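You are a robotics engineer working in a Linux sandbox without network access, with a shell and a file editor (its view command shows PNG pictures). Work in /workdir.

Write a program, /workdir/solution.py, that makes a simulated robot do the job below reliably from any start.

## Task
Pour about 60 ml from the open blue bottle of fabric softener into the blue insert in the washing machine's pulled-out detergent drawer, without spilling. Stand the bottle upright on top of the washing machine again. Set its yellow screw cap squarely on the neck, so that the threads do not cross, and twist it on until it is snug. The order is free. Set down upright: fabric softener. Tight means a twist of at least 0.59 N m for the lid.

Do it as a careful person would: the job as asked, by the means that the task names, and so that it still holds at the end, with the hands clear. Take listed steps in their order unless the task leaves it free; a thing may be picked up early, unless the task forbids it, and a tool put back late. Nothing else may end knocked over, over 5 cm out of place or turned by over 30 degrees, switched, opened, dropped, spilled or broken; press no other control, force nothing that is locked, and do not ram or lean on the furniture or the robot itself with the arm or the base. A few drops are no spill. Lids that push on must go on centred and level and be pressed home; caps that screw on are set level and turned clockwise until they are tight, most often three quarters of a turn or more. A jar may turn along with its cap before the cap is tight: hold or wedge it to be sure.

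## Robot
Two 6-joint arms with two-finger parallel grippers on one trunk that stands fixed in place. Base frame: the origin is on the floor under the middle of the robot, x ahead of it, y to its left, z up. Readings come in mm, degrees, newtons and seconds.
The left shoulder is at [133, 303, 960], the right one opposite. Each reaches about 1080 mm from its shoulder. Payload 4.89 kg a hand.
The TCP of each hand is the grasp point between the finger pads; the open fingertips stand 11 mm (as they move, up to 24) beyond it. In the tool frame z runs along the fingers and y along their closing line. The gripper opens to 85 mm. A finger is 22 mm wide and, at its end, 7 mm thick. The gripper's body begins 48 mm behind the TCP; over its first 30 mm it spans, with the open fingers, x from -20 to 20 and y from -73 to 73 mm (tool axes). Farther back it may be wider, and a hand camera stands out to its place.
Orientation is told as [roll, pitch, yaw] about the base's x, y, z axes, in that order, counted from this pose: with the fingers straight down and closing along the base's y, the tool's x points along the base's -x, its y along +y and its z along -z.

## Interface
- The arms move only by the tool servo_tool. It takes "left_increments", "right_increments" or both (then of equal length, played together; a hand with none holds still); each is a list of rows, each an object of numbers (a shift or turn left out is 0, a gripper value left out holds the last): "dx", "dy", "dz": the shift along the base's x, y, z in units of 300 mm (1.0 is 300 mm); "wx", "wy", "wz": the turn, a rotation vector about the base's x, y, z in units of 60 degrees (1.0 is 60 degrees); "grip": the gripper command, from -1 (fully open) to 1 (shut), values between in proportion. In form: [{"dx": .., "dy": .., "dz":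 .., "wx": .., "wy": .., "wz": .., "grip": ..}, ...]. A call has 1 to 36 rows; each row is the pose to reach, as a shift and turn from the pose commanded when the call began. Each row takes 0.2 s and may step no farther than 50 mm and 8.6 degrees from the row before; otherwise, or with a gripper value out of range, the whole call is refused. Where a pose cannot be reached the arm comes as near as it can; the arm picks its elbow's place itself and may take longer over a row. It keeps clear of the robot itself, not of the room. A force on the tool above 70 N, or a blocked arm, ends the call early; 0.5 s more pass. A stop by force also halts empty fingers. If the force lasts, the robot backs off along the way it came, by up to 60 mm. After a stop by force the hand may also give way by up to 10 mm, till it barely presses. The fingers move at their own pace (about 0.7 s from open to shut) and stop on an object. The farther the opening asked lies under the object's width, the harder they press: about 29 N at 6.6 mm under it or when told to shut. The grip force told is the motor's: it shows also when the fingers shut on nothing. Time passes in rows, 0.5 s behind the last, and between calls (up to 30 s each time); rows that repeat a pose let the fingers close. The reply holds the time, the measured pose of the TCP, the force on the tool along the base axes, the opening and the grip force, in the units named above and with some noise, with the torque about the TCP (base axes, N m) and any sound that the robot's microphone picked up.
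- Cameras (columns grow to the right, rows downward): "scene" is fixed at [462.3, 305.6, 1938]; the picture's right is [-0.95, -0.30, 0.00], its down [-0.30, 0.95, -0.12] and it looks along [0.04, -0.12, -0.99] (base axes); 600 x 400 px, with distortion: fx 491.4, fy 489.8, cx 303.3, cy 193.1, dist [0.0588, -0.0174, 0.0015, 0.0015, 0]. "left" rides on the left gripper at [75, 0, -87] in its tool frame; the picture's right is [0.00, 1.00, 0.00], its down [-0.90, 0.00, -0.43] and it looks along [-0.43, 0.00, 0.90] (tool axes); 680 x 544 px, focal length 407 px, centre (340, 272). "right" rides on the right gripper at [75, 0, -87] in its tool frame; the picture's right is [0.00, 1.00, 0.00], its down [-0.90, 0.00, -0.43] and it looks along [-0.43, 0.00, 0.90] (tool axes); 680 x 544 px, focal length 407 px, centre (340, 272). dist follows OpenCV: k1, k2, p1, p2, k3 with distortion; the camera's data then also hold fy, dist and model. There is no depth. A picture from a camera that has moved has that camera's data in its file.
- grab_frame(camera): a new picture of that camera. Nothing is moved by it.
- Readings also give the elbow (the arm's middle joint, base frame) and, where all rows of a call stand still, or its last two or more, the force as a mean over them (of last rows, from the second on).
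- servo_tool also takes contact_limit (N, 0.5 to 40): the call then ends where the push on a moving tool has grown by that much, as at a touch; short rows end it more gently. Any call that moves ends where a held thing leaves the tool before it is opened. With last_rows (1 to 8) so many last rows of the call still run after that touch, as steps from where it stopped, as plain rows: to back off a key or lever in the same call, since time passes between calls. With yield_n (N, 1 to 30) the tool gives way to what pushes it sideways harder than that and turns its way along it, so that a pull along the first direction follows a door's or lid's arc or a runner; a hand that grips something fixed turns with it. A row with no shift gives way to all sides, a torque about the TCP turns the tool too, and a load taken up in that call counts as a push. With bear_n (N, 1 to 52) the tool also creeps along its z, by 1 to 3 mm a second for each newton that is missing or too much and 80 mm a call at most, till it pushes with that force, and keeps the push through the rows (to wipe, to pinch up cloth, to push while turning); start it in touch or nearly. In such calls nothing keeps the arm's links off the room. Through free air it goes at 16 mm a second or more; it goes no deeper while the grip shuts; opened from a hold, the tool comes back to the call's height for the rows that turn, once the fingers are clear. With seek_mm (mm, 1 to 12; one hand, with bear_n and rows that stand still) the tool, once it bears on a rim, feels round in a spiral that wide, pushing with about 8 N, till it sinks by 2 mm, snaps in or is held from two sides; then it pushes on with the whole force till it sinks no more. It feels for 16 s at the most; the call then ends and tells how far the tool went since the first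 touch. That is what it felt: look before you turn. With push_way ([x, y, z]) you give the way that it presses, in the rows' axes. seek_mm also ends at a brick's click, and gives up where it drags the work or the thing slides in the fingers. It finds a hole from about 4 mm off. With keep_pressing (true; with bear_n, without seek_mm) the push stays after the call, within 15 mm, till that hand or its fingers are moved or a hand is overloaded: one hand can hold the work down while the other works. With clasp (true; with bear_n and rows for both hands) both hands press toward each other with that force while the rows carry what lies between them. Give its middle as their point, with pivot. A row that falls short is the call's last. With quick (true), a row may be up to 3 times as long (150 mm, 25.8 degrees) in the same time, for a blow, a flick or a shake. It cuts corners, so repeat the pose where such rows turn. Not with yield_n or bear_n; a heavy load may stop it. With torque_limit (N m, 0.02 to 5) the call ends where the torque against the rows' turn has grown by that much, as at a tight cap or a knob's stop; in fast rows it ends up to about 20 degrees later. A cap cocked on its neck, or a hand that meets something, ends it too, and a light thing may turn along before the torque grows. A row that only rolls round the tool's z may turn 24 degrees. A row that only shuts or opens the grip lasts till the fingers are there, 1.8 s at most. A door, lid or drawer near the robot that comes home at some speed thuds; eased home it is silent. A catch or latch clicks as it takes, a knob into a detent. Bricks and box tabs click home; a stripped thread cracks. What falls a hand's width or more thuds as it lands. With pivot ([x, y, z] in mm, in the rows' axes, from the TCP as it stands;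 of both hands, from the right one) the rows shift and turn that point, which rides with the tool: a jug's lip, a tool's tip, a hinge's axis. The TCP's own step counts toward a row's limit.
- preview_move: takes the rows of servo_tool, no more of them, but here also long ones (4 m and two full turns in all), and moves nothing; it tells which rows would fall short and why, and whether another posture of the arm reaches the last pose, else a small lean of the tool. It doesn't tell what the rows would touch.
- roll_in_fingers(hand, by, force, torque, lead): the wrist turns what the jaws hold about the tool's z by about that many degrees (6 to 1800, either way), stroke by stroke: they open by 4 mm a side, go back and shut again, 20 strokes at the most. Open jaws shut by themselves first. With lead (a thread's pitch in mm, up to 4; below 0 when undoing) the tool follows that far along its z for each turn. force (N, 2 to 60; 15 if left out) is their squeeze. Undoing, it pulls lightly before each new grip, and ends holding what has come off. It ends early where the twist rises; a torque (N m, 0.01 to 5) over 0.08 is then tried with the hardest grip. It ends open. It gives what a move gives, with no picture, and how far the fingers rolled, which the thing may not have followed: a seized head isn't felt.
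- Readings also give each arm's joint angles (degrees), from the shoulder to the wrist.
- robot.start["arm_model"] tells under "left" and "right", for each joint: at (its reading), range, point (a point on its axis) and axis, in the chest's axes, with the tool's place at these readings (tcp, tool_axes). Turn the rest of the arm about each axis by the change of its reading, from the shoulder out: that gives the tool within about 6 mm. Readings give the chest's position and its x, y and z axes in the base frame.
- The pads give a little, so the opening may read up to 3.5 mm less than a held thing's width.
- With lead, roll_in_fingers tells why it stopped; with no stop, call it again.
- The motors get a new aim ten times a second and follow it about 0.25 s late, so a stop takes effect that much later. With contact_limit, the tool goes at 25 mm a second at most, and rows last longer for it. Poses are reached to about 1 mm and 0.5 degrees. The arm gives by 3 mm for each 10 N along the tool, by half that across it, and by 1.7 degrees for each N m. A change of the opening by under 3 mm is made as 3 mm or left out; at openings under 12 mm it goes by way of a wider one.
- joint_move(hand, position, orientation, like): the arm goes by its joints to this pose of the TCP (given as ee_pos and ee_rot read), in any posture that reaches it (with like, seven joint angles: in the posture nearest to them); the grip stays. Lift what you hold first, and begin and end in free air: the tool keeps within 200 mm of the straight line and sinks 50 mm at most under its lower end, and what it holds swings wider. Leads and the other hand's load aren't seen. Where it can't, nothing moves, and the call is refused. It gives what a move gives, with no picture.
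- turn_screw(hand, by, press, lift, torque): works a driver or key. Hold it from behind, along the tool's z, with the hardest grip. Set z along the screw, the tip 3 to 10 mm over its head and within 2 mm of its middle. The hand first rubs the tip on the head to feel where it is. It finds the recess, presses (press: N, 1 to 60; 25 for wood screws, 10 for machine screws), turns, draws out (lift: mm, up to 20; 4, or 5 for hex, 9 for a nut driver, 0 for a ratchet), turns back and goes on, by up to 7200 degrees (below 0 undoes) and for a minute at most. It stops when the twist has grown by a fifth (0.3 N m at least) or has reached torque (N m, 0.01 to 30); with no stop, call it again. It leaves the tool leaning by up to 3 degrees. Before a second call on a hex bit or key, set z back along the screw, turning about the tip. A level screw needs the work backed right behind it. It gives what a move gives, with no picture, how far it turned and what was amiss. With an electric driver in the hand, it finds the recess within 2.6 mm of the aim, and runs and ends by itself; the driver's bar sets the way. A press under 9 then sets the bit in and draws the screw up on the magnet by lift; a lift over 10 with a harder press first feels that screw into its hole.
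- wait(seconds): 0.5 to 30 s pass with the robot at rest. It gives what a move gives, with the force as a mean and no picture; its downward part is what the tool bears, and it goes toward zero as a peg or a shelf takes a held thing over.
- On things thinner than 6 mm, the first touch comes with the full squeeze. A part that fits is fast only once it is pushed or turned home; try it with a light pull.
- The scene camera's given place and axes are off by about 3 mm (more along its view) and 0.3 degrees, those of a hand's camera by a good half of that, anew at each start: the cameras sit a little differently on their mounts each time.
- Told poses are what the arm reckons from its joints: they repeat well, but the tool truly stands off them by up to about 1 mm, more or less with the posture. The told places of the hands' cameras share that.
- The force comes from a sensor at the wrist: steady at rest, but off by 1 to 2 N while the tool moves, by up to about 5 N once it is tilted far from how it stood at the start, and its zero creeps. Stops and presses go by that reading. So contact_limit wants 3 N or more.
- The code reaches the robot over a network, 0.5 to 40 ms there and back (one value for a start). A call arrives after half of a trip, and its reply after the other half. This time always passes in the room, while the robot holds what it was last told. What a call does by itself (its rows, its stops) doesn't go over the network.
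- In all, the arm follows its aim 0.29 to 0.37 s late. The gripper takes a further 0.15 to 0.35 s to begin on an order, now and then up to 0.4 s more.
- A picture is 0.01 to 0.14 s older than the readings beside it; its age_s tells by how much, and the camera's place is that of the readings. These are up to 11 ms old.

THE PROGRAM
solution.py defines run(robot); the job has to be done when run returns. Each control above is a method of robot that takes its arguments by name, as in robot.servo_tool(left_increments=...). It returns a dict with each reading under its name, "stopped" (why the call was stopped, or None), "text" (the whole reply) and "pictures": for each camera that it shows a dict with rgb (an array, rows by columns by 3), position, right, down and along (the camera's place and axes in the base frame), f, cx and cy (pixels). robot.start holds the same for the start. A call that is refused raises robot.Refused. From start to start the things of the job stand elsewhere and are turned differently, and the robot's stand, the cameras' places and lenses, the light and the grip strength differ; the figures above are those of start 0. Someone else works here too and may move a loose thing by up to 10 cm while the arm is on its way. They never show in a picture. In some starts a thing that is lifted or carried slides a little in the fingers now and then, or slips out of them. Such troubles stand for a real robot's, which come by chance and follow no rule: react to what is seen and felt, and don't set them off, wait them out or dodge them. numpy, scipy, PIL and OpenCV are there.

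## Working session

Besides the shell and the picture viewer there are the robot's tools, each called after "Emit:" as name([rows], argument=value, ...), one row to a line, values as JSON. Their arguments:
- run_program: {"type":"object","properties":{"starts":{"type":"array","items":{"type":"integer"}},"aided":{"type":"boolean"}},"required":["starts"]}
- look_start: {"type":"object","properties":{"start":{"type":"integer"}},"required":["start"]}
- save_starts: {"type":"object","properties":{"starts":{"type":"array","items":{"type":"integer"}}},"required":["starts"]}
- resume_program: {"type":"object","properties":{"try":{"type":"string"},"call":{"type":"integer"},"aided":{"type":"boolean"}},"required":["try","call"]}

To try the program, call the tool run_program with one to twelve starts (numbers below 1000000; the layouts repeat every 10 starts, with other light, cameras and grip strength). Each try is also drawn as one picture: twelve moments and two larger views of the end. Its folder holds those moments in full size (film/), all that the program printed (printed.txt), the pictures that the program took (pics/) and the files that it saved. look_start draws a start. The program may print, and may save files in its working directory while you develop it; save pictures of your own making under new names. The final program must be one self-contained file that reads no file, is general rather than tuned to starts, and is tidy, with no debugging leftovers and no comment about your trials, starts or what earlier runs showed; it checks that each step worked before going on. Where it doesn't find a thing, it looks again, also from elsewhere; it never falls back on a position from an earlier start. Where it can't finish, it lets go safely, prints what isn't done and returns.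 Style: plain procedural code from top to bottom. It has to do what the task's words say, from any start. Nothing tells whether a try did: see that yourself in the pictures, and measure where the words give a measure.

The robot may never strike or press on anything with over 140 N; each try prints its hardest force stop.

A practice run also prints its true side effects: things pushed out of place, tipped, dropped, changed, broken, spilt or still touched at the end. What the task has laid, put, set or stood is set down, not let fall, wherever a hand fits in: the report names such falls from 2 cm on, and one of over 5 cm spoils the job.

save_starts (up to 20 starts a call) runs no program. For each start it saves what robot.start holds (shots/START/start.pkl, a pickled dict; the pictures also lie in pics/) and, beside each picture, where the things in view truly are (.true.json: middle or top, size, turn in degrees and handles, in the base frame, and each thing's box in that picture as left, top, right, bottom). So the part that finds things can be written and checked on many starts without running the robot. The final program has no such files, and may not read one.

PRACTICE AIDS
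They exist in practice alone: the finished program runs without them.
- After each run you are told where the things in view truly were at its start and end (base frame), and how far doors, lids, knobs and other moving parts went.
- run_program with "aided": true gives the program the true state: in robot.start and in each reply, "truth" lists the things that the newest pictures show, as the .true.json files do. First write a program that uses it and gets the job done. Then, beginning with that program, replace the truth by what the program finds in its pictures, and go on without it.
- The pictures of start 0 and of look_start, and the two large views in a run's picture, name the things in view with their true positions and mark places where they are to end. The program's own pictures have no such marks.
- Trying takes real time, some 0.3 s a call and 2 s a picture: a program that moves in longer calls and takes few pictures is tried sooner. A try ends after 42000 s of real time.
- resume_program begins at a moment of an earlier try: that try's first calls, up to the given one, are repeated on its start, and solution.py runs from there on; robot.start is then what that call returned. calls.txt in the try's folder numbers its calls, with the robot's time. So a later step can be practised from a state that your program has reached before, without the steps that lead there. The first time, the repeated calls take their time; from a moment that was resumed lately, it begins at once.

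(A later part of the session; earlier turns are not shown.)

```bash
cd /workdir && cat src/d_move.py src/h_run.py
```

```text
# ---------------------------------------------------------------- moving

OPEN, SHUT = -1., 1.


def increments(start, path):
    names = ('dx', 'dy', 'dz', 'wx', 'wy', 'wz')
    steps = (difference(start, frame) for frame in path)
    return [dict(zip(names, np.r_[shift / 300, rotation / 60].tolist())) for shift, rotation in steps]


def servo(w, hand, rows, **options):
    """Play rows with one hand. Returns why the call was stopped, if it was."""
    w.reply = w.robot.servo_tool(**{hand + '_increments': rows}, **options)
    return w.reply['stopped']


def follow(w, hand, path, **options):
    for first in range(0, len(path), 36):
        part = path[first:first + 36]
        stopped = servo(w, hand, increments(tool_of(w, hand), part), **options)
        shift, rotation = difference(tool_of(w, hand), part[-1])
        if stopped or np.linalg.norm(shift) > 8 or np.linalg.norm(rotation) > 4:
            raise Trouble(stopped or f'the {hand} hand fell short of its goal')


def go_along(w, hand, way):
    """Follow rows of joints. Where the wrist changes its posture, a joint move takes it through."""
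    for leg in np.split(way, np.flatnonzero(np.diff(np.sign(way[:, 4]))) + 1):
        tools = tools_for(hand, leg)
        if np.sign(leg[0, 4]) != wrist_of(w, hand):
            angles = Rotation.from_matrix(tools[0, :3, :3] @ np.diag([-1., 1., -1.])).as_euler('xyz', degrees=True)
            w.reply = w.robot.joint_move(hand=hand, position=tools[0, :3, 3].tolist(), orientation=angles.tolist(),
                                         like=np.insert(leg[0], 2, 0).tolist())
            if np.abs(joints_of(w, hand) - leg[0]).max() > 10:
                raise Trouble(f'the {hand} wrist did not turn over')
        follow(w, hand, tools)


def go_straight(w, hand, goal, step=25., **options):
    path = route(tool_of(w, hand), goal, step=step)
    make_way(w, other(hand), swept(hand, joints_for(hand, path, wrist_of(w, hand))))
    follow(w, hand, path, **options)


def set_grip(w, hand, grip):
    """Open or shut the fingers and return their gap."""
    servo(w, hand, [{'grip': grip}])
    return w.reply[hand + '_finger_gap']


def look(w, *cameras):
    return [w.robot.grab_frame(camera=camera)['pictures'][camera] for camera in cameras]


def make_way(w, hand, passing):
    """Move an idle hand to the nearest place that is clear of the spheres that the other arm is to pass through."""
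    if not sphere_gap(body_of(w, hand), passing)[0] < -10:
        return
    if is_holding(w, hand):
        raise Trouble('the arms are in each other\'s way')
    start, wrist = tool_of(w, hand), wrist_of(w, hand)
    shifts = sorted(np.mgrid[-640:401:80, -720:721:80, 0:361:120].reshape(3, -1).T, key=np.linalg.norm)
    goals = np.array([pose(shift) @ start for shift in shifts])
    joints, room = room_at(w, hand, wrist, goals, without(w))
    free = (goal for goal, row in zip(goals[room > 10], joints[room > 10])
            if sphere_gap(arm_spheres(hand, row), passing)[0] > 20)
    for goal in islice(free, 12):
        way = way_to(w, hand, goal, without(w), wrist, body_of(w, other(hand)))
        if way is not None:
            return go_along(w, hand, way)
    raise Trouble(f'the {hand} hand has no room to make way')


def cleared_way(w, hand, goal, things, wrist=1, load=()):
    """A way for a hand through free air to a goal. The other hand leaves that way if it has to."""
    for avoid in (body_of(w, other(hand)), busy_arm(w, hand)):
        way = way_to(w, hand, goal, things, wrist, avoid, load)
        if way is not None:
            make_way(w, other(hand), swept(hand, way, load))
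            return way
    raise Trouble(f'the {hand} hand has no clear way to its goal')


def travel(w, hand, goal, things, wrist=1, load=()):
    go_along(w, hand, cleared_way(w, hand, goal, things, wrist, load))


def touch_down(w, hand, height):
    """Lower a held thing until it is borne: till a touch with the TCP at the expected height, or three at one place."""
    touches = [np.inf, np.inf]
    for _ in range(10):
        stopped = servo(w, hand, [{'dz': -1.5 * row / 300} for row in range(1, 37)], contact_limit=4)
        if not is_holding(w, hand):
            raise Trouble('the held thing slipped out')
        if stopped:
            touches.append(tool_of(w, hand)[2, 3])
            if abs(touches[-1] - height) < 3 or touches[-3] - touches[-1] < 2:
                del w.lifted[hand]
                return
    raise Trouble('felt no support under the held thing')


def withdraw(w, hand):
    """Open a hand and draw it back from what it held."""
    set_grip(w, hand, OPEN)
    go_straight(w, hand, backed(tool_of(w, hand), APPROACH))


# ---------------------------------------------------------------- the job

def put_back(w, hand):
    """Set down what a hand has lifted: the holder's bottle on a station, any other thing where it came from."""
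    name = w.lifted[hand]
    if abs(tool_of(w, hand)[2, 2]) < .5:
        return stand_bottle(w)
    home = w.things[name] @ w.grip
    travel(w, hand, raised(home, HOP), without(w, name), load=load_of(HULLS[name], w.grip, 3))
    touch_down(w, hand, home[2, 3])


def let_go(w):
    """Set down what is held and take the hands clear, the upper one first. What cannot be set down stays held."""
    for hand in sorted(HANDS, key=lambda hand: tool_of(w, hand)[2, 2]):
        try:
            if hand in w.lifted and is_holding(w, hand):
                put_back(w, hand)
            w.lifted.pop(hand, None)
            tcp = tool_of(w, hand)[:3, 3]
            if any(np.linalg.norm(place(w.things[name], hull) - tcp, axis=1).min() < 70
                   for name, hull in HULLS.items() if name in w.things):
                withdraw(w, hand)
            else:
                set_grip(w, hand, OPEN)
        except (Trouble, w.robot.Refused) as trouble:
            print(f'The {hand} hand could not let go: {trouble}.')


def stands_closed(w):
    """Whether the bottle stands where it was left, with the cap on its neck."""
    expected = raised(w.things['bottle'], RIM - CAP_SEAT)
    for camera in (other(w.pour.holder), 'scene'):
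        cap = held_thing_in(*look(w, camera), 'cap', expected, lambda n: standing(*n, 0))
        if cap is not None and distance(cap, expected) < 20:
            return True
    return False


def run(robot):
    w = SimpleNamespace(robot=robot, reply=robot.start, machine=None, things={}, lifted={}, poured=0., capped=False)
    tight = False
    for _ in range(8):
        try:
            survey(w)
            if w.poured <= DOSE - SHORTFALL:
                w.pour = choose_pour(w)
                take_bottle(w)
                pour_into_insert(w)
            else:
                ready_cap(w, (other(w.pour.holder), w.pour.holder))
                take_bottle(w)
            stand_bottle(w)
            steady_bottle(w)
            close_bottle(w)
            tight = True
        except (Trouble, robot.Refused) as trouble:
            print(f'A step failed: {trouble}.')
        let_go(w)
        if w.capped or w.lifted:
            break
    if w.poured <= DOSE - SHORTFALL:
        print(f'Not done: only about {max(w.poured, 0):.0f} of {DOSE:.0f} ml are in the insert.')
    if w.lifted:
        print(f'Not done: the {" and the ".join(w.lifted.values())} could not be set down.')
    if not tight:
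        print('Not done: the cap is not screwed on tight.')
    elif not stands_closed(w):
        print('Not done: the closed bottle does not show standing where it was left.')
    else:
        print(f'Done: about {w.poured:.0f} ml poured, and the bottle stands closed on the machine.')
```

```bash
cd /workdir && cat src/b_see.py src/c_plan.py
```

```text
# ---------------------------------------------------------------- seeing

# For each thing: range of hue, least saturation, least brightness, height of its frame, and its outline.
LOOKS = {
    'bottle': ((216, 250), .40, .03, TOP, np.vstack([rings([(MOUTH, 21.8, 21.8)]), rings(
        [(2, 49.5, 19), (40, 51.5, 21), (130, 54.6, 28.5), (150, 55, 30.7), (170, 54, 30.8)], 1.3)])),
    'cap': ((33, 64), .50, .10, TOP + CAP_HALF, rings([(-18, 24.4, 24.4), (15, 24.5, 24.5), (18, 23, 23)], count=40)),
    'soap': ((85, 160), .18, .10, TOP, rings([(2, 29, 29), (128, 28.5, 28.5)])),
    'insert': ((190, 216), .30, .08, INSERT_FOOT, rings([(12, 54, 54), (50, 55, 55)], 3.5, 32)),
}
COMPASS = rings([(0, 1, 1)], count=32)[:, :2].T


def project(picture, points):
    offset = np.asarray(points) - picture['position']
    depth = np.maximum(offset @ picture['along'], 1.)
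    x, y = (np.clip(offset @ picture[axis] / depth, -1.5, 1.5) for axis in ('right', 'down'))
    k1, k2, p1, p2, k3 = picture.get('dist', np.zeros(5))
    r2 = x * x + y * y
    gain = 1 + r2 * (k1 + r2 * (k2 + r2 * k3))
    x, y = x * gain + 2 * p1 * x * y + p2 * (r2 + 2 * x * x), y * gain + p1 * (r2 + 2 * y * y) + 2 * p2 * x * y
    return np.stack([picture['cx'] + picture['f'] * x, picture['cy'] + picture.get('fy', picture['f']) * y], -1)


def on_level(picture, pixel, z):
    """The point at height z that a pixel shows, lens distortion aside."""
    x, y = (np.asarray(pixel) - [picture['cx'], picture['cy']]) / picture['f']
    ray = x * np.array(picture['right']) + y * np.array(picture['down']) + picture['along']
    return picture['position'] + ray * (z - picture['position'][2]) / ray[2]


def pixels_per_mm(picture, point):
    return picture['f'] / max((point - np.array(picture['position'])) @ picture['along'], 30.)


def outline_mask(picture, points, grow=0):
    mask = np.zeros(picture['rgb'].shape[:2], np.uint8)
    cv2.fillConvexPoly(mask, cv2.convexHull(np.round(project(picture, points)).astype(np.int32)), 1)
    return cv2.dilate(mask, np.ones((2 * grow + 1, 2 * grow + 1), np.uint8)) > 0


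def hsv_of(picture):
    smooth = cv2.GaussianBlur(np.asarray(picture['rgb'], np.float32) / 255, (3, 3), 0)
    return cv2.split(cv2.cvtColor(smooth, cv2.COLOR_RGB2HSV))


def without_specks(mask):
    return cv2.morphologyEx(mask.astype(np.uint8), cv2.MORPH_OPEN, np.ones((3, 3), np.uint8)) > 0


def colour_mask(picture, name):
    (low, high), least_saturation, least_value = LOOKS[name][:3]
    hue, saturation, value = hsv_of(picture)
    return without_specks((hue > low) & (hue < high) & (saturation > least_saturation) & (value > least_value))


def vivid_part(picture, blob, share):
    """The yellow pixels in and beside a blob whose colour is at least this share as strong as the blob's.

    That takes in the cap's wall where it looks pale, but not its tinted shadow or its reflection on the fingers.
    """
    hue, saturation, value = hsv_of(picture)
    span = 1 + 2 * int(np.sqrt(blob.sum()) / 4)
    strength = saturation * value * (hue > 30) * (hue < 66) * cv2.dilate(blob.astype(np.uint8), np.ones((span, span)))
    return without_specks(strength > share * np.percentile(strength[blob], 90))


def fit_outline(picture, mask, shape, frame_for, guesses):
    """Fit a shape's convex outline to a mask. frame_for makes the shape's pose from the numbers sought.

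    Returns the pose and the share of the outline that agrees with the mask.
    """
    hull = cv2.convexHull(np.argwhere(mask)[:, ::-1].astype(np.int32))[:, 0]
    reach = hull @ COMPASS
    tips = hull[reach.argmax(0)]
    whole = ((tips > 1) & (tips < np.array(mask.shape[::-1]) - 2)).all(1)

    def misfit(numbers):
        return whole * ((project(picture, place(frame_for(numbers), shape)) @ COMPASS).max(0) - reach.max(0) - .5)

    rough = [least_squares(misfit, guess, loss='soft_l1', f_scale=2., max_nfev=25).x for guess in guesses]
    best = min((least_squares(misfit, start, loss='cauchy', max_nfev=25) for start in rough), key=lambda fit: fit.cost)
    frame = frame_for(best.x)
    tolerance = 1.2 + 1.5 * pixels_per_mm(picture, place(frame, shape).mean(0))
    return frame, np.mean(whole & (np.abs(best.fun) < tolerance))


def plausible(w, name, frame):
    """Whether a thing of this kind can be at this place."""
    if w.machine is None:
        return np.hypot(*frame[:2, 3]) < 1200
    x, y = (np.linalg.inv(w.machine) @ frame)[:2, 3]
    return (20 < x < 200 and -150 < y < 20) if name == 'insert' else (0 < x < 800 and 0 < y < 500)


def cap_from(w, picture, blob, x, y):
    """The pose and fit of a cap at rest: its outline tells if it lies, and its dark inside which end is open."""
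    def fitted(tip, yaws):
        """The camera's place is least sure along its view, so the fit may shift by some mm that way."""
        frame, share = fit_outline(picture, whole, LOOKS['cap'][4],
                                   lambda n: pose(7 * np.tanh(n[3] / 7) * along) @ resting(*n[:2], n[2] * (tip > 0), tip),
                                   [(x, y, yaw, 0) for yaw in yaws])
        return pose((resting(x, y, 0, tip)[2, 3] - frame[2, 3]) / along[2] * along) @ frame, share

    along, value, whole = np.array(picture['along']), hsv_of(picture)[2], vivid_part(picture, blob, .32)
    if not whole.any():
        return resting(x, y), 0.
    on_end, lying = fitted(0, [0]), fitted(90, [0, 60, 120])
    cap, share = lying if lying[1] > on_end[1] + .12 else on_end
    facing = cap[:3, 2] @ (picture['position'] - cap[:3, 3]) / distance(cap, pose(picture['position']))
    end = outline_mask(picture, place(cap, rings([(np.sign(facing) * CAP_HALF, 15, 15)])))
    if end.any() and abs(facing) > .28:
        reverse = (np.median(value[end]) < .45 * np.percentile(value[blob], 90)) == (facing > 0)
    else:
        reverse = w.things.get('cap', cap)[:3, 2] @ cap[:3, 2] < 0
    return cap @ pose([0, 0, 0], turn([1, 0, 0], 180 * reverse)), share


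def sightings(w, picture, name):
    """Poses at which a picture shows the thing, each with the share of its outline that fits, the best first."""
    foot, shape = LOOKS[name][3:]
    mask = colour_mask(picture, name)
    if name == 'cap' and 'bottle' in w.things:
        mask &= ~outline_mask(picture, place(w.things['bottle'], LOOKS['bottle'][4]), 2)
    middle = foot + .6 * shape[:, 2].max()
    scale = picture['f'] / max(picture['position'][2] - middle, 100.)
    bridge = 1 + 2 * int(scale * (40 if name == 'soap' else 4))
    count, labels, _, _ = cv2.connectedComponentsWithStats(cv2.dilate(mask.astype(np.uint8), np.ones((bridge, bridge))))
    found = []
    for label in range(1, count):
        blob = mask & (labels == label)
        if blob.sum() < 40:
            continue
        x, y, _ = on_level(picture, np.argwhere(blob).mean(0)[::-1], middle)
        if blob.sum() < .15 * outline_mask(picture, place(standing(x, y, 0, foot), shape)).sum():
            continue
        guesses = [(x, y, yaw) for yaw in {'bottle': (0, 60, 120), 'insert': (0, 30, 60)}.get(name, (0,))]
        frame, share = (cap_from(w, picture, blob, x, y) if name == 'cap'
                        else fit_outline(picture, blob, shape, lambda n: standing(*n, foot), guesses))
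        if share > .4 and plausible(w, name, frame):
            found.append((share, frame))
    return sorted(found, key=lambda sighting: -sighting[0])


def machine_from(picture, insert):
    """The machine's frame and how well it fits, from the front and left edges of its top beside the insert."""
    span = np.arange(-700., 700., 2.)
    x, y = np.meshgrid(insert[0, 3] + span, insert[1, 3] + span)
    pixels = project(picture, np.stack([x, y, np.full_like(x, TOP)], -1)).astype(np.float32)
    _, saturation, value = hsv_of(picture)
    white = np.log(value * (1 - saturation) + .05)
    plan = cv2.remap(white, pixels[..., 0], pixels[..., 1], cv2.INTER_LINEAR, borderValue=np.nan)
    front, left = np.arange(10., 560., 14.), np.arange(10., 460., 14.)
    edge = np.vstack([np.column_stack([front, 0 * front]), np.column_stack([0 * left, left])])
    inward = np.repeat([[0., 8.], [8., 0.]], [len(front), len(left)], 0)
    corners = -np.mgrid[70:146:4, -112:1:4].reshape(2, -1).T
    best = (-1., None)
    for yaw in np.arange(0., 360., 1.5):
        axes = turn(UP, yaw)[:2, :2]
        inner, outer = (np.round(((corners[:, None] + edge + k * inward) @ axes.T - span[0]) / 2).astype(int)
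                        for k in (1, -1))
        step = plan[inner[..., 1], inner[..., 0]] - plan[outer[..., 1], outer[..., 0]]
        score = np.nan_to_num(np.tanh(step / .4)).mean(1)
        if score.max() > best[0]:
            best = (score.max(), standing(*(insert[:2, 3] + axes @ corners[score.argmax()]), yaw, 0))
    return best


def best_sighting(w, pictures, name, least=.4):
    found = [sighting for picture in pictures for sighting in sightings(w, picture, name) if sighting[0] > least]
    return max(found, key=lambda sighting: sighting[0])[1] if found else None


def mouth_in(picture, bottle):
    """The middle of the bottle's mouth, from the edge of the dark disc that it shows; None if there is no such disc."""
    ring, radii = rings([(0, 1, 1)], count=60), np.arange(14., 29., .2)
    centre = place(bottle, [[0, 0, MOUTH]])[0]
    brightness = np.log(hsv_of(picture)[2] + .1)
    for _ in range(2):
        pixels = project(picture, centre + ring[:, None] * radii[:, None]).astype(np.float32)
        profile = cv2.remap(brightness, pixels[..., 0], pixels[..., 1], cv2.INTER_LINEAR)
        edge = (centre + ring * radii[3:-3][(profile[:, 6:] - profile[:, :-6]).argmax(1), None])[:, :2]
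        fit = least_squares(lambda n: np.linalg.norm(edge - n[:2], axis=1) - n[2], [*centre[:2], 21.],
                            loss='cauchy', f_scale=.3)
        centre[:2] = fit.x[:2]
    return centre if np.mean(np.abs(fit.fun) < .8) > .6 and abs(fit.x[2] - 21.3) < 1.8 else None


def held_thing_in(picture, name, expected, frame_for):
    """The pose of a thing near its expected pose, with the three freedoms of frame_for; None if it is not there."""
    shape = LOOKS[name][4]
    grow = int(25 * pixels_per_mm(picture, place(expected, shape).mean(0)))
    mask = colour_mask(picture, name) & outline_mask(picture, place(expected, shape), grow)
    if name == 'cap' and mask.any():
        mask = vivid_part(picture, mask, .45)
    if mask.sum() < 200:
        return None
    frame, share = fit_outline(picture, mask, shape, lambda n: expected @ frame_for(n), [np.zeros(3)])
    return frame if share > .45 else None


# ---------------------------------------------------------------- planning

TILTS = np.arange(0., 111., 5.)
APPROACH = 125.         # a hand starts this far from its grip
CARRY = 25.             # the holder carries the bottle this high over the top,
HOP = 19.               # and a hand from above moves a thing this high over it
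LEANS = (0, 10, -10, 20, -20, 35, -35, 45, -45)     # a hand from above may lean to reach farther or past an obstacle


def room_for(w, hand, joints, things, load=(), avoid=None):
    """The clearance at each row of joints, also from the spheres to avoid."""
    room = clearance(w, hand, joints, things, load)
    return room if avoid is None else np.fmin(room, sphere_gap(arm_spheres(hand, joints, load), avoid))


def room_at(w, hand, wrist, tools, things, load=(), avoid=None):
    """The joints for tool poses and the clearance at each."""
    joints = joints_for(hand, tools, wrist)
    return joints, room_for(w, hand, joints, things, load, avoid)


def stays_clear(room):
    """Whether the room along a way is enough: as much as at its ends, and growing if it begins in a tight place."""
    least = max(min(0, room[0], room[-1]), -15)
    return np.all(room >= np.minimum(least, room[0] + 2 * np.arange(len(room))) - 3)


def way_between(w, hand, wrist, start, goal, things, load=(), avoid=None, step=45.):
    """Rows of joints that take the tool from start to goal straight, over the things or by a point aside. Else None."""
    def detours():
        yield []
        for height in (1050, 1190, 1270):
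            yield [raised(end, height - end[2, 3]) for end in (start, goal) if end[2, 3] < height - 10]
        shifts = sorted(np.mgrid[-240:241:80, -240:241:80, 0:241:80].reshape(3, -1).T, key=np.linalg.norm)
        points = np.array([pose(shift) for shift in shifts]) @ between(start, goal, [.5])
        yield from points[room_at(w, hand, wrist, points, things, load, avoid)[1] > 5][:30, None]

    for detour in detours():
        joints, room = room_at(w, hand, wrist, [start, *route(start, *detour, goal, step=step)], things, load, avoid)
        if np.abs(np.diff(joints, axis=0)).max() < 40 and stays_clear(room):
            return joints[1:]
    return None


def joint_route(hand, a, b):
    """Rows of joints on the straight line from a to b, so close together that the tool can step from one to the next."""
    tools = tools_for(hand, np.linspace(a, b, 21))
    steps = np.linalg.norm([difference(*pair) for pair in zip(tools, tools[1:])], axis=2) / [44, 7.5]
    return a + np.outer(eased(20 * steps.max()), b - a)


def joint_way(w, hand, goal, things, avoid):
    """Rows of joints that take an empty hand to the goal's joints by way of one of many scattered postures. Else None.

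    If the wrist has to change to its other posture, it does so there, by its bend alone.
    """
    def is_clear(a, b):
        return stays_clear(room_for(w, hand, np.linspace(a, b, 3 + int(np.abs(b - a).max() / 3)), things, (), avoid))

    start, rng = joints_of(w, hand)[0], np.random.default_rng(0)
    if room_for(w, hand, goal[None], things, (), avoid)[0] < -15:
        return None
    firsts = start + rng.random((4000, 1)) * (goal - start) + rng.normal(0, [30, 25, 25, 50, 35, 50], (4000, 6))
    firsts[:, 4] = np.sign(start[4]) * (np.abs(firsts[:, 4]) if start[4] * goal[4] > 0 else 32)
    seconds = firsts * [1, 1, 1, 1, np.sign(start[4] * goal[4]), 1]
    room = np.minimum(*(room_for(w, hand, joints, things, (), avoid) for joints in (firsts, seconds)))
    length = (np.abs(firsts - start) + np.abs(goal - seconds)) @ [3, 3, 2, 1, 1, .5]
    for k in np.argsort(length):
        if room[k] > 25 and is_clear(goal, seconds[k]) and is_clear(start, firsts[k]):
            return np.vstack([joint_route(hand, start, firsts[k]), seconds[k], joint_route(hand, seconds[k], goal)])
    return None


def way_to(w, hand, goal, things, wrist, avoid, load=(), step=45.):
    """Rows of joints that take a hand from where it is to a goal, a load without swinging it. None if there are none."""
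    way = None
    if wrist_of(w, hand) == wrist:
        way = way_between(w, hand, wrist, tool_of(w, hand), goal, things, load, avoid, step)
    if way is None and not load:
        way = joint_way(w, hand, joints_for(hand, goal, wrist)[0], things, avoid)
    return way


def grips_from_above(w, hand, spot, things, avoid=None, leans=(0,), least=0, yaws=range(0, 360, 15)):
    """Clear poses for gripping at a spot from above, the most comfortable first."""
    for lean in leans:
        grips = backed(np.array([from_above(spot, yaw, lean) for yaw in yaws]), SHORT)
        joints, room = room_at(w, hand, 1, grips, things, (), avoid)
        room = np.minimum(room, room_at(w, hand, 1, backed(grips, APPROACH), things, (), avoid)[1])
        order = np.argsort(np.abs(joints[:, 5]) / 10 - np.minimum(room, 10))
        yield from grips[order][room[order] >= least]


def pouring_pose(pour, tilt):
    """The bottle's pose at a tilt, with its lip over the aim."""
    axes = turn(UP, pour.yaw) @ turn([1, 0, 0], -pour.side * tilt)
    lip = np.r_[pour.aim[:2] - 8 * pour.side * turn(UP, pour.yaw)[:2, 1], np.interp(tilt, TILTS, pour.heights)]
    return pose(lip - axes @ [0, 21 * pour.side, RIM], axes)


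def pouring_aim(w):
    """The middle of that part of the insert which is not under the machine's front."""
    x, y = (np.linalg.inv(w.machine) @ w.things['insert'])[:2, 3]
    return place(w.machine, [[x, min(y, (y - 58) / 2), 0]])[0]


def pour_options(w, holder):
    """Ways for a hand to pour, each with the lowest lip heights that keep everything clear, the best first."""
    load, things, options = load_of(BOTTLE_HULL, SIDE_GRIP, 16), without(w, 'bottle'), []
    for yaw in yaw_of(w.machine) + np.arange(0, 360, 15):
        for side, wrist in ((1, -1), (-1, -1), (1, 1), (-1, 1)):
            pour = SimpleNamespace(holder=holder, wrist=wrist, yaw=yaw, side=side, aim=pouring_aim(w), heights=0 * TILTS)
            bottles = np.array([pouring_pose(pour, tilt) for tilt in TILTS])
            pour.heights += np.interp(TILTS, [0, 40], [TOP + CARRY, 825]) - place(bottles, BOTTLE_HULL)[..., 2].min(1)
            for _ in range(12):
                tools = bottles @ SIDE_GRIP
                tools[:, 2, 3] += pour.heights
                joints = joints_for(holder, tools, wrist)
                if not np.abs(joints[0, 5]) < 90:
                    break
                room = clearance(w, holder, joints, things, load)
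                if room.min() >= 0:
                    pour.heights[TILTS >= 85] = pour.heights[TILTS >= 85].max()
                    pour.heights = np.maximum.accumulate(pour.heights[::-1])[::-1]
                    pour.cost = pour.heights[-1] + np.abs(joints[:, 2] - 100).max() - min(np.abs(joints[:, 4]).min(), 45)
                    options.append(pour)
                    break
                pour.heights += 8 * (room < 0)
    return sorted(options, key=lambda option: option.cost)


def station_room(w, pour, bottles):
    """For bottles standing so, the room for the holder to grip them from the side and the capper from above."""
    capper, things = other(pour.holder), without(w, 'bottle')
    shoulder = SHOULDER * mirror(capper)
    necks = np.array([from_above(foot + RIM * UP, np.degrees(np.arctan2(*(foot - shoulder)[1::-1])))
                      for foot in bottles[:, :3, 3]])
    room = np.full(len(bottles), 30.)
    for back in (0, APPROACH):
        holding = joints_for(pour.holder, backed(bottles @ SIDE_GRIP, back), pour.wrist)
        capping = joints_for(capper, backed(necks, back), 1)
        room = np.min([room, clearance(w, pour.holder, holding, things), clearance(w, capper, capping, things),
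                       sphere_gap(arm_spheres(pour.holder, holding), arm_spheres(capper, capping))], 0)
    for frame in things.values():
        room = np.minimum(room, np.linalg.norm(bottles[:, :2, 3] - frame[:2, 3], axis=1) - 125)
    return np.nan_to_num(room, nan=-1000.)


def leads_to_pour(w, pour, bottle):
    """Whether the holder can carry the bottle between this place and the insert."""
    return way_between(w, pour.holder, pour.wrist, raised(bottle, CARRY) @ SIDE_GRIP, pouring_pose(pour, 0) @ SIDE_GRIP,
                       without(w, 'bottle'), load_of(BOTTLE_HULL, SIDE_GRIP, 10)) is not None


def stations(w, pour, near, reaches=((0,), LEANS, ())):
    """Places well within the top where the holder can stand the bottle and the capper close it, the best first.

    They leave the capper room to take the cap with one of the given sets of leans; an empty set asks for none.
    """
    bottles = np.array([w.machine @ standing(x, y, yaw) for x in range(90, 491, 40) for y in range(120, 341, 36)
                        for yaw in range(0, 360, 15)])
    room = station_room(w, pour, bottles)
    twist = np.degrees(np.arccos(np.clip(bottles[:, :3, 0] @ turn(UP, pour.yaw)[:, 0], -1, 1)))
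    order = np.argsort(np.linalg.norm(bottles[:, :2, 3] - near[:2], axis=1) / 25 + twist / 6 - room)
    for leans in reaches:
        for bottle in bottles[order][room[order] >= 0][:100]:
            holder = arm_spheres(pour.holder, joints_for(pour.holder, bottle @ SIDE_GRIP, pour.wrist))
            grips = grips_from_above(w, other(pour.holder), w.things['cap'][:3, 3],
                                     dict(without(w, 'cap'), bottle=bottle), holder, leans, least=3)
            if (not leans or next(grips, None) is not None) and leads_to_pour(w, pour, bottle):
                yield bottle


def pour_sweep(pour):
    joints = joints_for(pour.holder, [pouring_pose(pour, tilt) @ SIDE_GRIP for tilt in TILTS[::2]], pour.wrist)
    return swept(pour.holder, joints, load_of(BOTTLE_HULL, SIDE_GRIP, 25))


def watch_poses(w, pour):
    """Poses from which the capper's camera sees the insert and the bottle's neck, clear of the pouring arm."""
    capper, mouth = other(pour.holder), pour.yaw + 90 * pour.side
    choices = [(off, far, z) for off in range(-135, 136, 15) for far in (90, 130, 170, 210) for z in (990, 1050, 1110)]
    tools = np.array([from_above(pour.aim + turn(UP, mouth + off) @ [far, 0, z], mouth + off + 180)
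                      for off, far, z in choices])
    _, room = room_at(w, capper, 1, tools, without(w, 'bottle'), (), pour_sweep(pour))
    behind_front = place(np.linalg.inv(w.machine) @ tools, [[75, 0, -87]])[:, 0, 1]
    cost = np.abs(choices) @ [.2, 1, 1] + 3 * np.maximum(behind_front + 20, 0)
    order = np.argsort(cost)
    return tools[order][room[order] >= 5]


def choose_pour(w):
    """The holder and its way of pouring: the best that has a station on the top to go with it."""
    options = [option for hand in HANDS for option in pour_options(w, hand)[:8]]
    for pour in options:
        watch = watch_poses(w, pour)
        pour.cost += distance(watch[0], pose(pour.aim + 800 * UP)) / 4 if len(watch) else 200
    for leans in ((0,), LEANS, ()):
        for pour in sorted(options, key=lambda option: option.cost):
            if next(stations(w, pour, pour.aim, [leans]), None) is not None:
                return pour
    raise Trouble('found no way to reach both the bottle and the insert')


def cap_grips(w, hands, cap, leans, least=0):
    """Each hand's clear grips on a resting cap. A lying one is taken round its wall or across its ends."""
    yaws = yaw_of(cap[:, 2:]) + np.arange(0, 360, 90) if lies(cap) else range(0, 360, 15)
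    return [(hand, grip) for hand in hands
            for grip in grips_from_above(w, hand, cap[:3, 3], without(w, 'cap'), busy_arm(w, hand), leans, least, yaws)]


def readiness(w, hands, cap):
    """A score for a resting cap: being upright counts most, then whether the next step is within reach."""
    if tip_of(cap) < 45:
        next_step = cap_grips(w, [other(w.pour.holder)], cap, (0,), 10)
    else:
        next_step = [grip for _, grip in cap_grips(w, hands, cap, (45, -45), 2)
                     if not lies(cap) or grip[:3, 2] @ cap[:3, 2] < -.5]
    return (2 if next_step else bool(cap_grips(w, hands, cap, (0,), 5))) - round(tip_of(cap) / 30)


def free_spots(w, name):
    """Points well within the top that have room round them for the named thing."""
    spots = place(w.machine, [[x, y, TOP] for x in range(120, 481, 60) for y in range(120, 361, 80)])
    return [spot for spot in spots
            if all(np.hypot(*(spot - frame[:3, 3])[:2]) > 118 for frame in without(w, name).values())]


def cap_moves(w, hands):
    """Moves (hand, grip, target) of the cap that leave it readier than it is, the best first.

    A hand that takes the cap leaning by 45 degrees and sets it down leaning the other way gives it a quarter turn.
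    """
    cap, things, scores, moves = w.things['cap'], without(w, 'cap'), {}, []
    now = readiness(w, hands, cap)
    for hand in hands:
        shifts = [(lean, lean) for lean in LEANS if cap_grips(w, [hand], cap, (lean,))][:2]
        for lean, end_lean in shifts + ([(45, -45), (-45, 45)] if tip_of(cap) > 45 else []):
            ends = [end for spot in free_spots(w, 'cap') for end in grips_from_above(
                w, hand, spot + CAP_HALF * UP, things, busy_arm(w, hand), (end_lean,), 0, range(0, 360, 30))]
            for (_, grip), end in product(cap_grips(w, [hand], cap, (lean,))[:4], ends):
                target = end @ np.linalg.inv(grip) @ cap
                target[2, 3] = TOP + (CAP_RADIUS if lies(target) else CAP_HALF)
                key = tuple(target[:3, 2:].round(1).flat)
                if key not in scores:
                    scores[key] = readiness(w, hands, target)
                if scores[key] > now:
                    effort = np.linalg.norm(difference(grip, end), axis=1) @ [1, 2] + 3 * abs(lean)
                    effort += 500 * abs(grip[:3, 1] @ cap[:3, 2])       # its ends give a poor hold
                    moves.append((effort - 2000 * scores[key], hand, grip, target))
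    return [move[1:] for move in sorted(moves, key=lambda move: move[0])]


def out_of_the_way(w, hands):
    """Places for the bottle, those first that leave the hands the most grips on the cap."""
    def grips_left(bottle):
        imagined = SimpleNamespace(**{**vars(w), 'things': dict(w.things, bottle=bottle)})
        return len(cap_grips(imagined, hands, w.things['cap'], LEANS))

    places = [pose(spot, w.things['bottle'][:3, :3]) for spot in free_spots(w, 'bottle')]
    return sorted((bottle for bottle in places if distance(bottle, w.things['bottle']) > 70), key=grips_left, reverse=True)
```

```bash
cd /workdir && cat src/e_steps.py src/g_cap.py
```

```text
# ---------------------------------------------------------------- finding the things

def find_machine(w):
    """Find the insert and from it the machine, looking again with the hands elsewhere while that fails."""
    pictures = w.robot.start['pictures']
    for x, y, yaw in ((330, 200, 0), (300, 330, 30), (430, 170, -25), (None, None, None)):
        inserts = [sighting for picture in pictures.values() for sighting in sightings(w, picture, 'insert')]
        for _, insert in sorted(inserts, key=lambda sighting: -sighting[0]):
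            score, machine = machine_from(pictures['scene'], insert)
            if score > .62:
                w.machine, w.things['insert'] = machine, insert
                return list(pictures.values())
        if x is None:
            raise Trouble('cannot find the drawer with the insert')
        for hand in sorted(HANDS, key=lambda hand: tool_of(w, hand)[1, 3] * mirror(hand)[1], reverse=True):
            side = -mirror(hand)[1]
            go_straight(w, hand, from_above([x, side * y, 1280], side * yaw), step=40., contact_limit=15)
        pictures = dict(zip(('scene', *HANDS), look(w, 'scene', *HANDS)))


def hover(w, hands, spot, things):
    """Bring the first of the hands that can get there to APPROACH short of a grip at the spot from above."""
    for hand, lean in [(hand, lean) for hand in hands for lean in LEANS]:
        for avoid in (body_of(w, other(hand)), busy_arm(w, hand)):
            for grip in grips_from_above(w, hand, spot, things, avoid, (lean,)):
                travel(w, hand, backed(grip, APPROACH), without(w))
                return hand, grip
    return None, None


def find(w, name, hands):
    """Look for a thing on the top, with a hand's camera from one place after another while it does not show."""
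    pictures = look(w, 'scene', *hands)
    for x, y in ((150, 150), (400, 150), (400, 330), (150, 330), (280, 0), (None, None)):
        seen = best_sighting(w, pictures, name, .55)
        if seen is not None:
            w.things[name] = seen
            return True
        if x is None:
            return False
        hand, _ = hover(w, hands, place(w.machine, [[x, y, TOP + RIM + 20]])[0], without(w))
        pictures = look(w, 'scene', hand) if hand else []


def survey(w):
    """Find the machine and what stands on it. The soap is only an obstacle, so a rough place will do for it."""
    pictures = find_machine(w) if w.machine is None else look(w, 'scene', *HANDS)
    for name in ('bottle', 'cap', 'soap'):
        seen = best_sighting(w, pictures, name, .55)
        if seen is None and name not in w.things and not find(w, name, HANDS):
            seen = best_sighting(w, pictures, name)
        if seen is not None:
            w.things[name] = seen
        if name not in w.things and name != 'soap':
            raise Trouble(f'cannot find the {name} on the machine')


def has_stayed(w, hand, name, limit):
    """Look at a thing from close by, note where it is, and tell whether that is still where it was."""
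    seen = best_sighting(w, look(w, hand), name, .55)
    if seen is None:
        return False
    stayed, w.things[name] = distance(seen, w.things[name]) < limit, seen
    return stayed


def close_in(w, hands, name):
    """Bring a hand over the cap or the bottle's neck and see exactly where it is. Returns the hand and a grip."""
    for _ in range(5):
        before = w.things[name]
        hand, grip = hover(w, hands, before[:3, 3] + NECK * UP * (name == 'bottle'), without(w, name))
        if hand is None:
            raise Trouble(f'cannot reach the {name}')
        if has_stayed(w, hand, name, 25):
            return hand, pose(w.things[name][:3, 3] - before[:3, 3]) @ grip
        if w.things[name] is before and not find(w, name, [hand]):
            break
    raise Trouble(f'cannot find the {name} on the machine')


# ---------------------------------------------------------------- handling from above

def grip_from_above(w, hand, name, grip):
    """Go down to a thing and grip it. Returns False, with the hand drawn back, if it is not as it was any more."""
    go_straight(w, hand, backed(grip, 55))
    before = w.things[name]
    width = 42.5 if name == 'bottle' else 2 * CAP_HALF if abs(grip[:3, 1] @ before[:3, 2]) > .7 else 49.5
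    if has_stayed(w, hand, name, 8) and w.things[name][:3, 2] @ before[:3, 2] > .97:
        go_straight(w, hand, pose(w.things[name][:3, 3] - before[:3, 3]) @ grip, contact_limit=12)
        if abs(set_grip(w, hand, SHUT) - width) < 3.5:
            w.things[name] = pose(w.things[name][:3, 3], before[:3, :3])
            w.grip, w.lifted[hand] = np.linalg.inv(w.things[name]) @ tool_of(w, hand), name
            return True
        set_grip(w, hand, OPEN)
    go_straight(w, hand, backed(grip, APPROACH))
    return False


def move_over_top(w, name, moves):
    """Try the first clear one of the moves (hand, grip, target) from above. Returns False if none is clear.

    The thing is barely lifted. Only the cap may be taken higher, to get past something.
    """
    things = without(w, name)
    for hand, grip, target in islice(moves, 200):
        inside = np.linalg.inv(w.things[name]) @ grip
        load, end, avoid = load_of(HULLS[name], inside, 3), target @ inside, busy_arm(w, hand)
        if room_at(w, hand, 1, [raised(end, HOP), backed(end, APPROACH)], things, load, avoid)[1].min() < 0:
            continue
        way = way_between(w, hand, 1, raised(grip, HOP), raised(end, HOP), things, load, avoid, 25.)
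        if way is not None and (name == 'cap' or np.ptp(tools_for(hand, way)[:, 2, 3]) < 5):
            break
    else:
        return False
    travel(w, hand, backed(grip, APPROACH), without(w))
    make_way(w, other(hand), swept(hand, way, load))
    if grip_from_above(w, hand, name, grip):
        follow(w, hand, np.concatenate([route(tool_of(w, hand), raised(grip, HOP), step=10.), tools_for(hand, way)]))
        touch_down(w, hand, (target @ w.grip)[2, 3])
        w.things[name] = target
        withdraw(w, hand)
    return True


# ---------------------------------------------------------------- the bottle

def either_way(bottle):
    """The two poses that the oval bottle shows alike."""
    return np.array([bottle, bottle @ standing(0, 0, 180, 0)])


def take_bottle(w):
    """Grip the standing bottle from the side, after moving it by its neck if the holder cannot get at it as it is."""
    pour = w.pour
    holder, capper = pour.holder, other(pour.holder)
    for _ in range(7):
        hand, grip = close_in(w, (capper, holder), 'bottle')
        bottles = either_way(w.things['bottle'])
        bottles = [b for b, room in zip(bottles, station_room(w, pour, bottles)) if room > -12 and leads_to_pour(w, pour, b)]
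        if not bottles:
            here = w.things['bottle']
            targets = (target for station in stations(w, pour, here[:3, 3])
                       for target in sorted(either_way(station), key=lambda b: -b[:3, 0] @ here[:3, 0]))
            if not move_over_top(w, 'bottle', ((hand, grip, target) for target in targets)):
                raise Trouble('found no better place for the bottle')
            continue
        travel(w, holder, backed(bottles[0] @ SIDE_GRIP, APPROACH), without(w), pour.wrist)
        if distance(tool_of(w, capper), backed(grip, APPROACH)) > 40:
            close_in(w, [capper], 'bottle')
        for back in (75, 0):
            has_stayed(w, capper, 'bottle', 8) or find(w, 'bottle', [capper])
            bottle = max(either_way(w.things['bottle']), key=lambda b: b[:3, 0] @ bottles[0][:3, 0])
            if distance(bottle, bottles[0]) > 10 or np.linalg.norm(difference(bottle, bottles[0])[1]) > 10:
                break
            go_straight(w, holder, backed(bottle @ SIDE_GRIP, back), step=15.)
        else:
            if grip_bottle(w):
                return
        withdraw(w, holder)
    raise Trouble('cannot get a grip on the bottle')


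def grip_bottle(w):
    """Shut the holder's fingers on the standing bottle and tell whether they have it across its flat sides."""
    holder = w.pour.holder
    w.tare = load_on(w)
    gap = set_grip(w, holder, SHUT)
    tool = tool_of(w, holder)
    w.things['bottle'] = standing(*place(tool, [[0, 0, -SIDE_GRIP[0, 3]]])[0, :2], yaw_of(tool[:, 2:]))
    w.hold = np.linalg.inv(w.things['bottle']) @ tool
    return 55 < gap < 69


def held_bottle(w):
    return tool_of(w, w.pour.holder) @ np.linalg.inv(w.hold)


def carry_bottle(w, goal):
    """Carry the upright bottle in short, slow steps. Returns False as soon as it slips or brushes against anything.

    The bottle is tapered, so a slip changes the fingers' gap. It is then taken to have sunk as far as it could.
    """
    holder = w.pour.holder
    gap, w.lifted[holder] = w.reply[holder + '_finger_gap'], 'bottle'
    go_straight(w, holder, raised(tool_of(w, holder), max(TOP + CARRY - held_bottle(w)[2, 3], 0)), step=10.)
    way = cleared_way(w, holder, goal @ w.hold, without(w, 'bottle'), w.pour.wrist, load_of(BOTTLE_HULL, w.hold, 10))
    for tool in tools_for(holder, way):
        stopped = servo(w, holder, increments(tool_of(w, holder), [tool]), contact_limit=6)
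        w.things['bottle'] = held_bottle(w)
        if not is_holding(w, holder):
            raise Trouble('the bottle has slipped out')
        if stopped or not -4 < w.reply[holder + '_finger_gap'] - gap < 2.5:
            x, y, z = (np.linalg.inv(w.machine) @ held_bottle(w))[:3, 3]
            w.hold = raised(w.hold, z - (TOP if min(x, y) > 0 else INSERT_FOOT))
            return False
    return True


def stand_bottle(w):
    """Bring the bottle in the holder's grip upright, set it down toward the middle of the top and let it settle."""
    holder = w.pour.holder
    if tilt_of(w) > 10:
        tilt_to(w, 0)
    station = next(stations(w, w.pour, place(w.machine, [[290, 240, TOP]])[0]), None)
    if station is None:
        raise Trouble('found no free place for the bottle')
    if not any(carry_bottle(w, raised(station, CARRY)) for _ in range(4)):
        raise Trouble('the bottle keeps slipping')
    touch_down(w, holder, (station @ w.hold)[2, 3])
    w.things['bottle'] = station
    set_grip(w, holder, OPEN)


def steady_bottle(w):
    """Grip the bottle again where it was set down."""
    go_straight(w, w.pour.holder, w.things['bottle'] @ SIDE_GRIP, step=10.)
    if not grip_bottle(w):
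        raise Trouble('the bottle is not where it was set down')


# ---------------------------------------------------------------- the cap

def cap_in_hand(w, picture):
    """See where the cap sits in the capper's fingers and return its pose."""
    capper = other(w.pour.holder)
    tool = tool_of(w, capper)
    cap = held_thing_in(picture, 'cap', tool @ np.linalg.inv(w.grip), pose)
    if cap is None or not is_holding(w, capper):
        raise Trouble('the cap is not in the hand')
    w.grip = np.linalg.inv(cap) @ tool
    return cap


def ready_cap(w, hands):
    """Right and shift the cap until the capper can take it from straight above. Returns that grip."""
    for _ in range(9):
        hand, grip = close_in(w, hands, 'cap')
        if hand != w.pour.holder and grip[2, 2] < -.99 and tip_of(w.things['cap']) < 45:
            return grip
        if move_over_top(w, 'cap', cap_moves(w, hands)):
            continue
        if is_holding(w, w.pour.holder):
            break
        hand, grip = close_in(w, hands, 'bottle')
        if not move_over_top(w, 'bottle', [(hand, grip, target) for target in out_of_the_way(w, hands)]):
            break
    raise Trouble('cannot stand the cap upright within reach')


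def take_cap(w):
    capper = other(w.pour.holder)
    for _ in range(4):
        grip = ready_cap(w, [capper])
        if grip_from_above(w, capper, 'cap', grip):
            go_straight(w, capper, backed(grip, APPROACH))
            return cap_in_hand(w, *look(w, capper))
    raise Trouble('cannot get a grip on the cap')


def bring_cap(w):
    """Carry the held cap to just above and beside the neck, so that the hand's camera sees both. Returns the pose."""
    capper, holder, things = other(w.pour.holder), body_of(w, w.pour.holder), without(w, 'cap')
    load, rim = load_of(CAP_HULL, w.grip, 10), w.things['bottle'][:3, 3] + RIM * UP
    for grip in grips_from_above(w, capper, rim, without(w, 'bottle', 'cap'), holder):
        beside = grip @ pose([-35, 0, SHORT - w.grip[2, 3] - CAP_HALF - 35])
        way = way_to(w, capper, beside, things, 1, holder, load, 30.)
        if way is not None:
            go_along(w, capper, way)
            return beside
    raise Trouble('found no way to bring the cap over the neck')


def seat_cap(w, beside, seek):
    """Lower the held cap over the neck, level and centred, and tell whether it has sunk down to the thread."""
    capper = other(w.pour.holder)
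    picture, = look(w, capper)
    cap, bottle = cap_in_hand(w, picture), best_sighting(w, [picture], 'bottle')
    mouths = [mouth_in(picture, guess) for guess in (w.things['bottle'], bottle) if guess is not None]
    mouth = next((mouth for mouth in mouths if mouth is not None), None)
    if mouth is None and bottle is None:
        raise Trouble('cannot see the bottle under the cap')
    rim = bottle[:3, 3] + RIM * UP if mouth is None else mouth + (RIM - MOUTH) * UP
    over = pose(rim + (CAP_HALF + 6) * UP - cap[:3, 3]) @ pose(tool_of(w, capper)[:3, 3], beside[:3, :3])
    follow(w, capper, route(tool_of(w, capper), raised(over, 15), over, step=10.))
    go_straight(w, capper, over)
    for options in ({}, {'seek_mm': seek}):
        servo(w, capper, [{}] * 18, bear_n=8, **options)
        if cap_in_hand(w, *look(w, capper))[2, 3] < rim[2] - CAP_SEAT + 12:
            w.capped = True
            del w.lifted[capper]
            return True
    return False


def tighten_cap(w):
    """Screw the seated cap down. Tell whether it ran freely at first, as on a true thread, and bears a twist now."""
    capper, rolled = other(w.pour.holder), 0.
    slip = SHORT - w.grip[2, 3]
    if abs(slip) > 6:
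        set_grip(w, capper, OPEN)
        go_straight(w, capper, raised(tool_of(w, capper), slip), step=10.)
        w.grip = raised(w.grip, slip)
    for _ in range(2):
        w.reply = w.robot.roll_in_fingers(hand=capper, by=540, force=25, torque=TWIST, lead=3)
        rolled += w.reply['fingers rolled']
        if w.reply['stopped']:
            break
    if abs(set_grip(w, capper, SHUT) - 49) > 4:
        w.capped = False
        raise Trouble('the cap has come off the neck')
    if rolled < 150:
        return False
    slack = w.reply[capper + '_torque'][2]
    for _ in range(20):
        servo(w, capper, [{'wz': -.5 / 60}] * 3)
        if w.reply[capper + '_torque'][2] - slack > TWIST - .1:
            return True
    return False


def close_bottle(w):
    """Fit the cap on the bottle that the holder steadies. If it does not take, lift it off and fit it again."""
    capper = other(w.pour.holder)
    take_cap(w)
    beside = bring_cap(w)
    for seek in (4, 6, 8, 10):
        if seat_cap(w, beside, seek):
            if tighten_cap(w):
                return
            w.reply = w.robot.roll_in_fingers(hand=capper, by=-720, force=25, lead=-3)
            set_grip(w, capper, SHUT)
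        tool = tool_of(w, capper)
        go_straight(w, capper, raised(tool, beside[2, 3] - tool[2, 3]), step=10., contact_limit=10)
        w.capped, w.lifted[capper] = False, 'cap'
        go_straight(w, capper, beside)
    raise Trouble('the cap does not take the thread')
```

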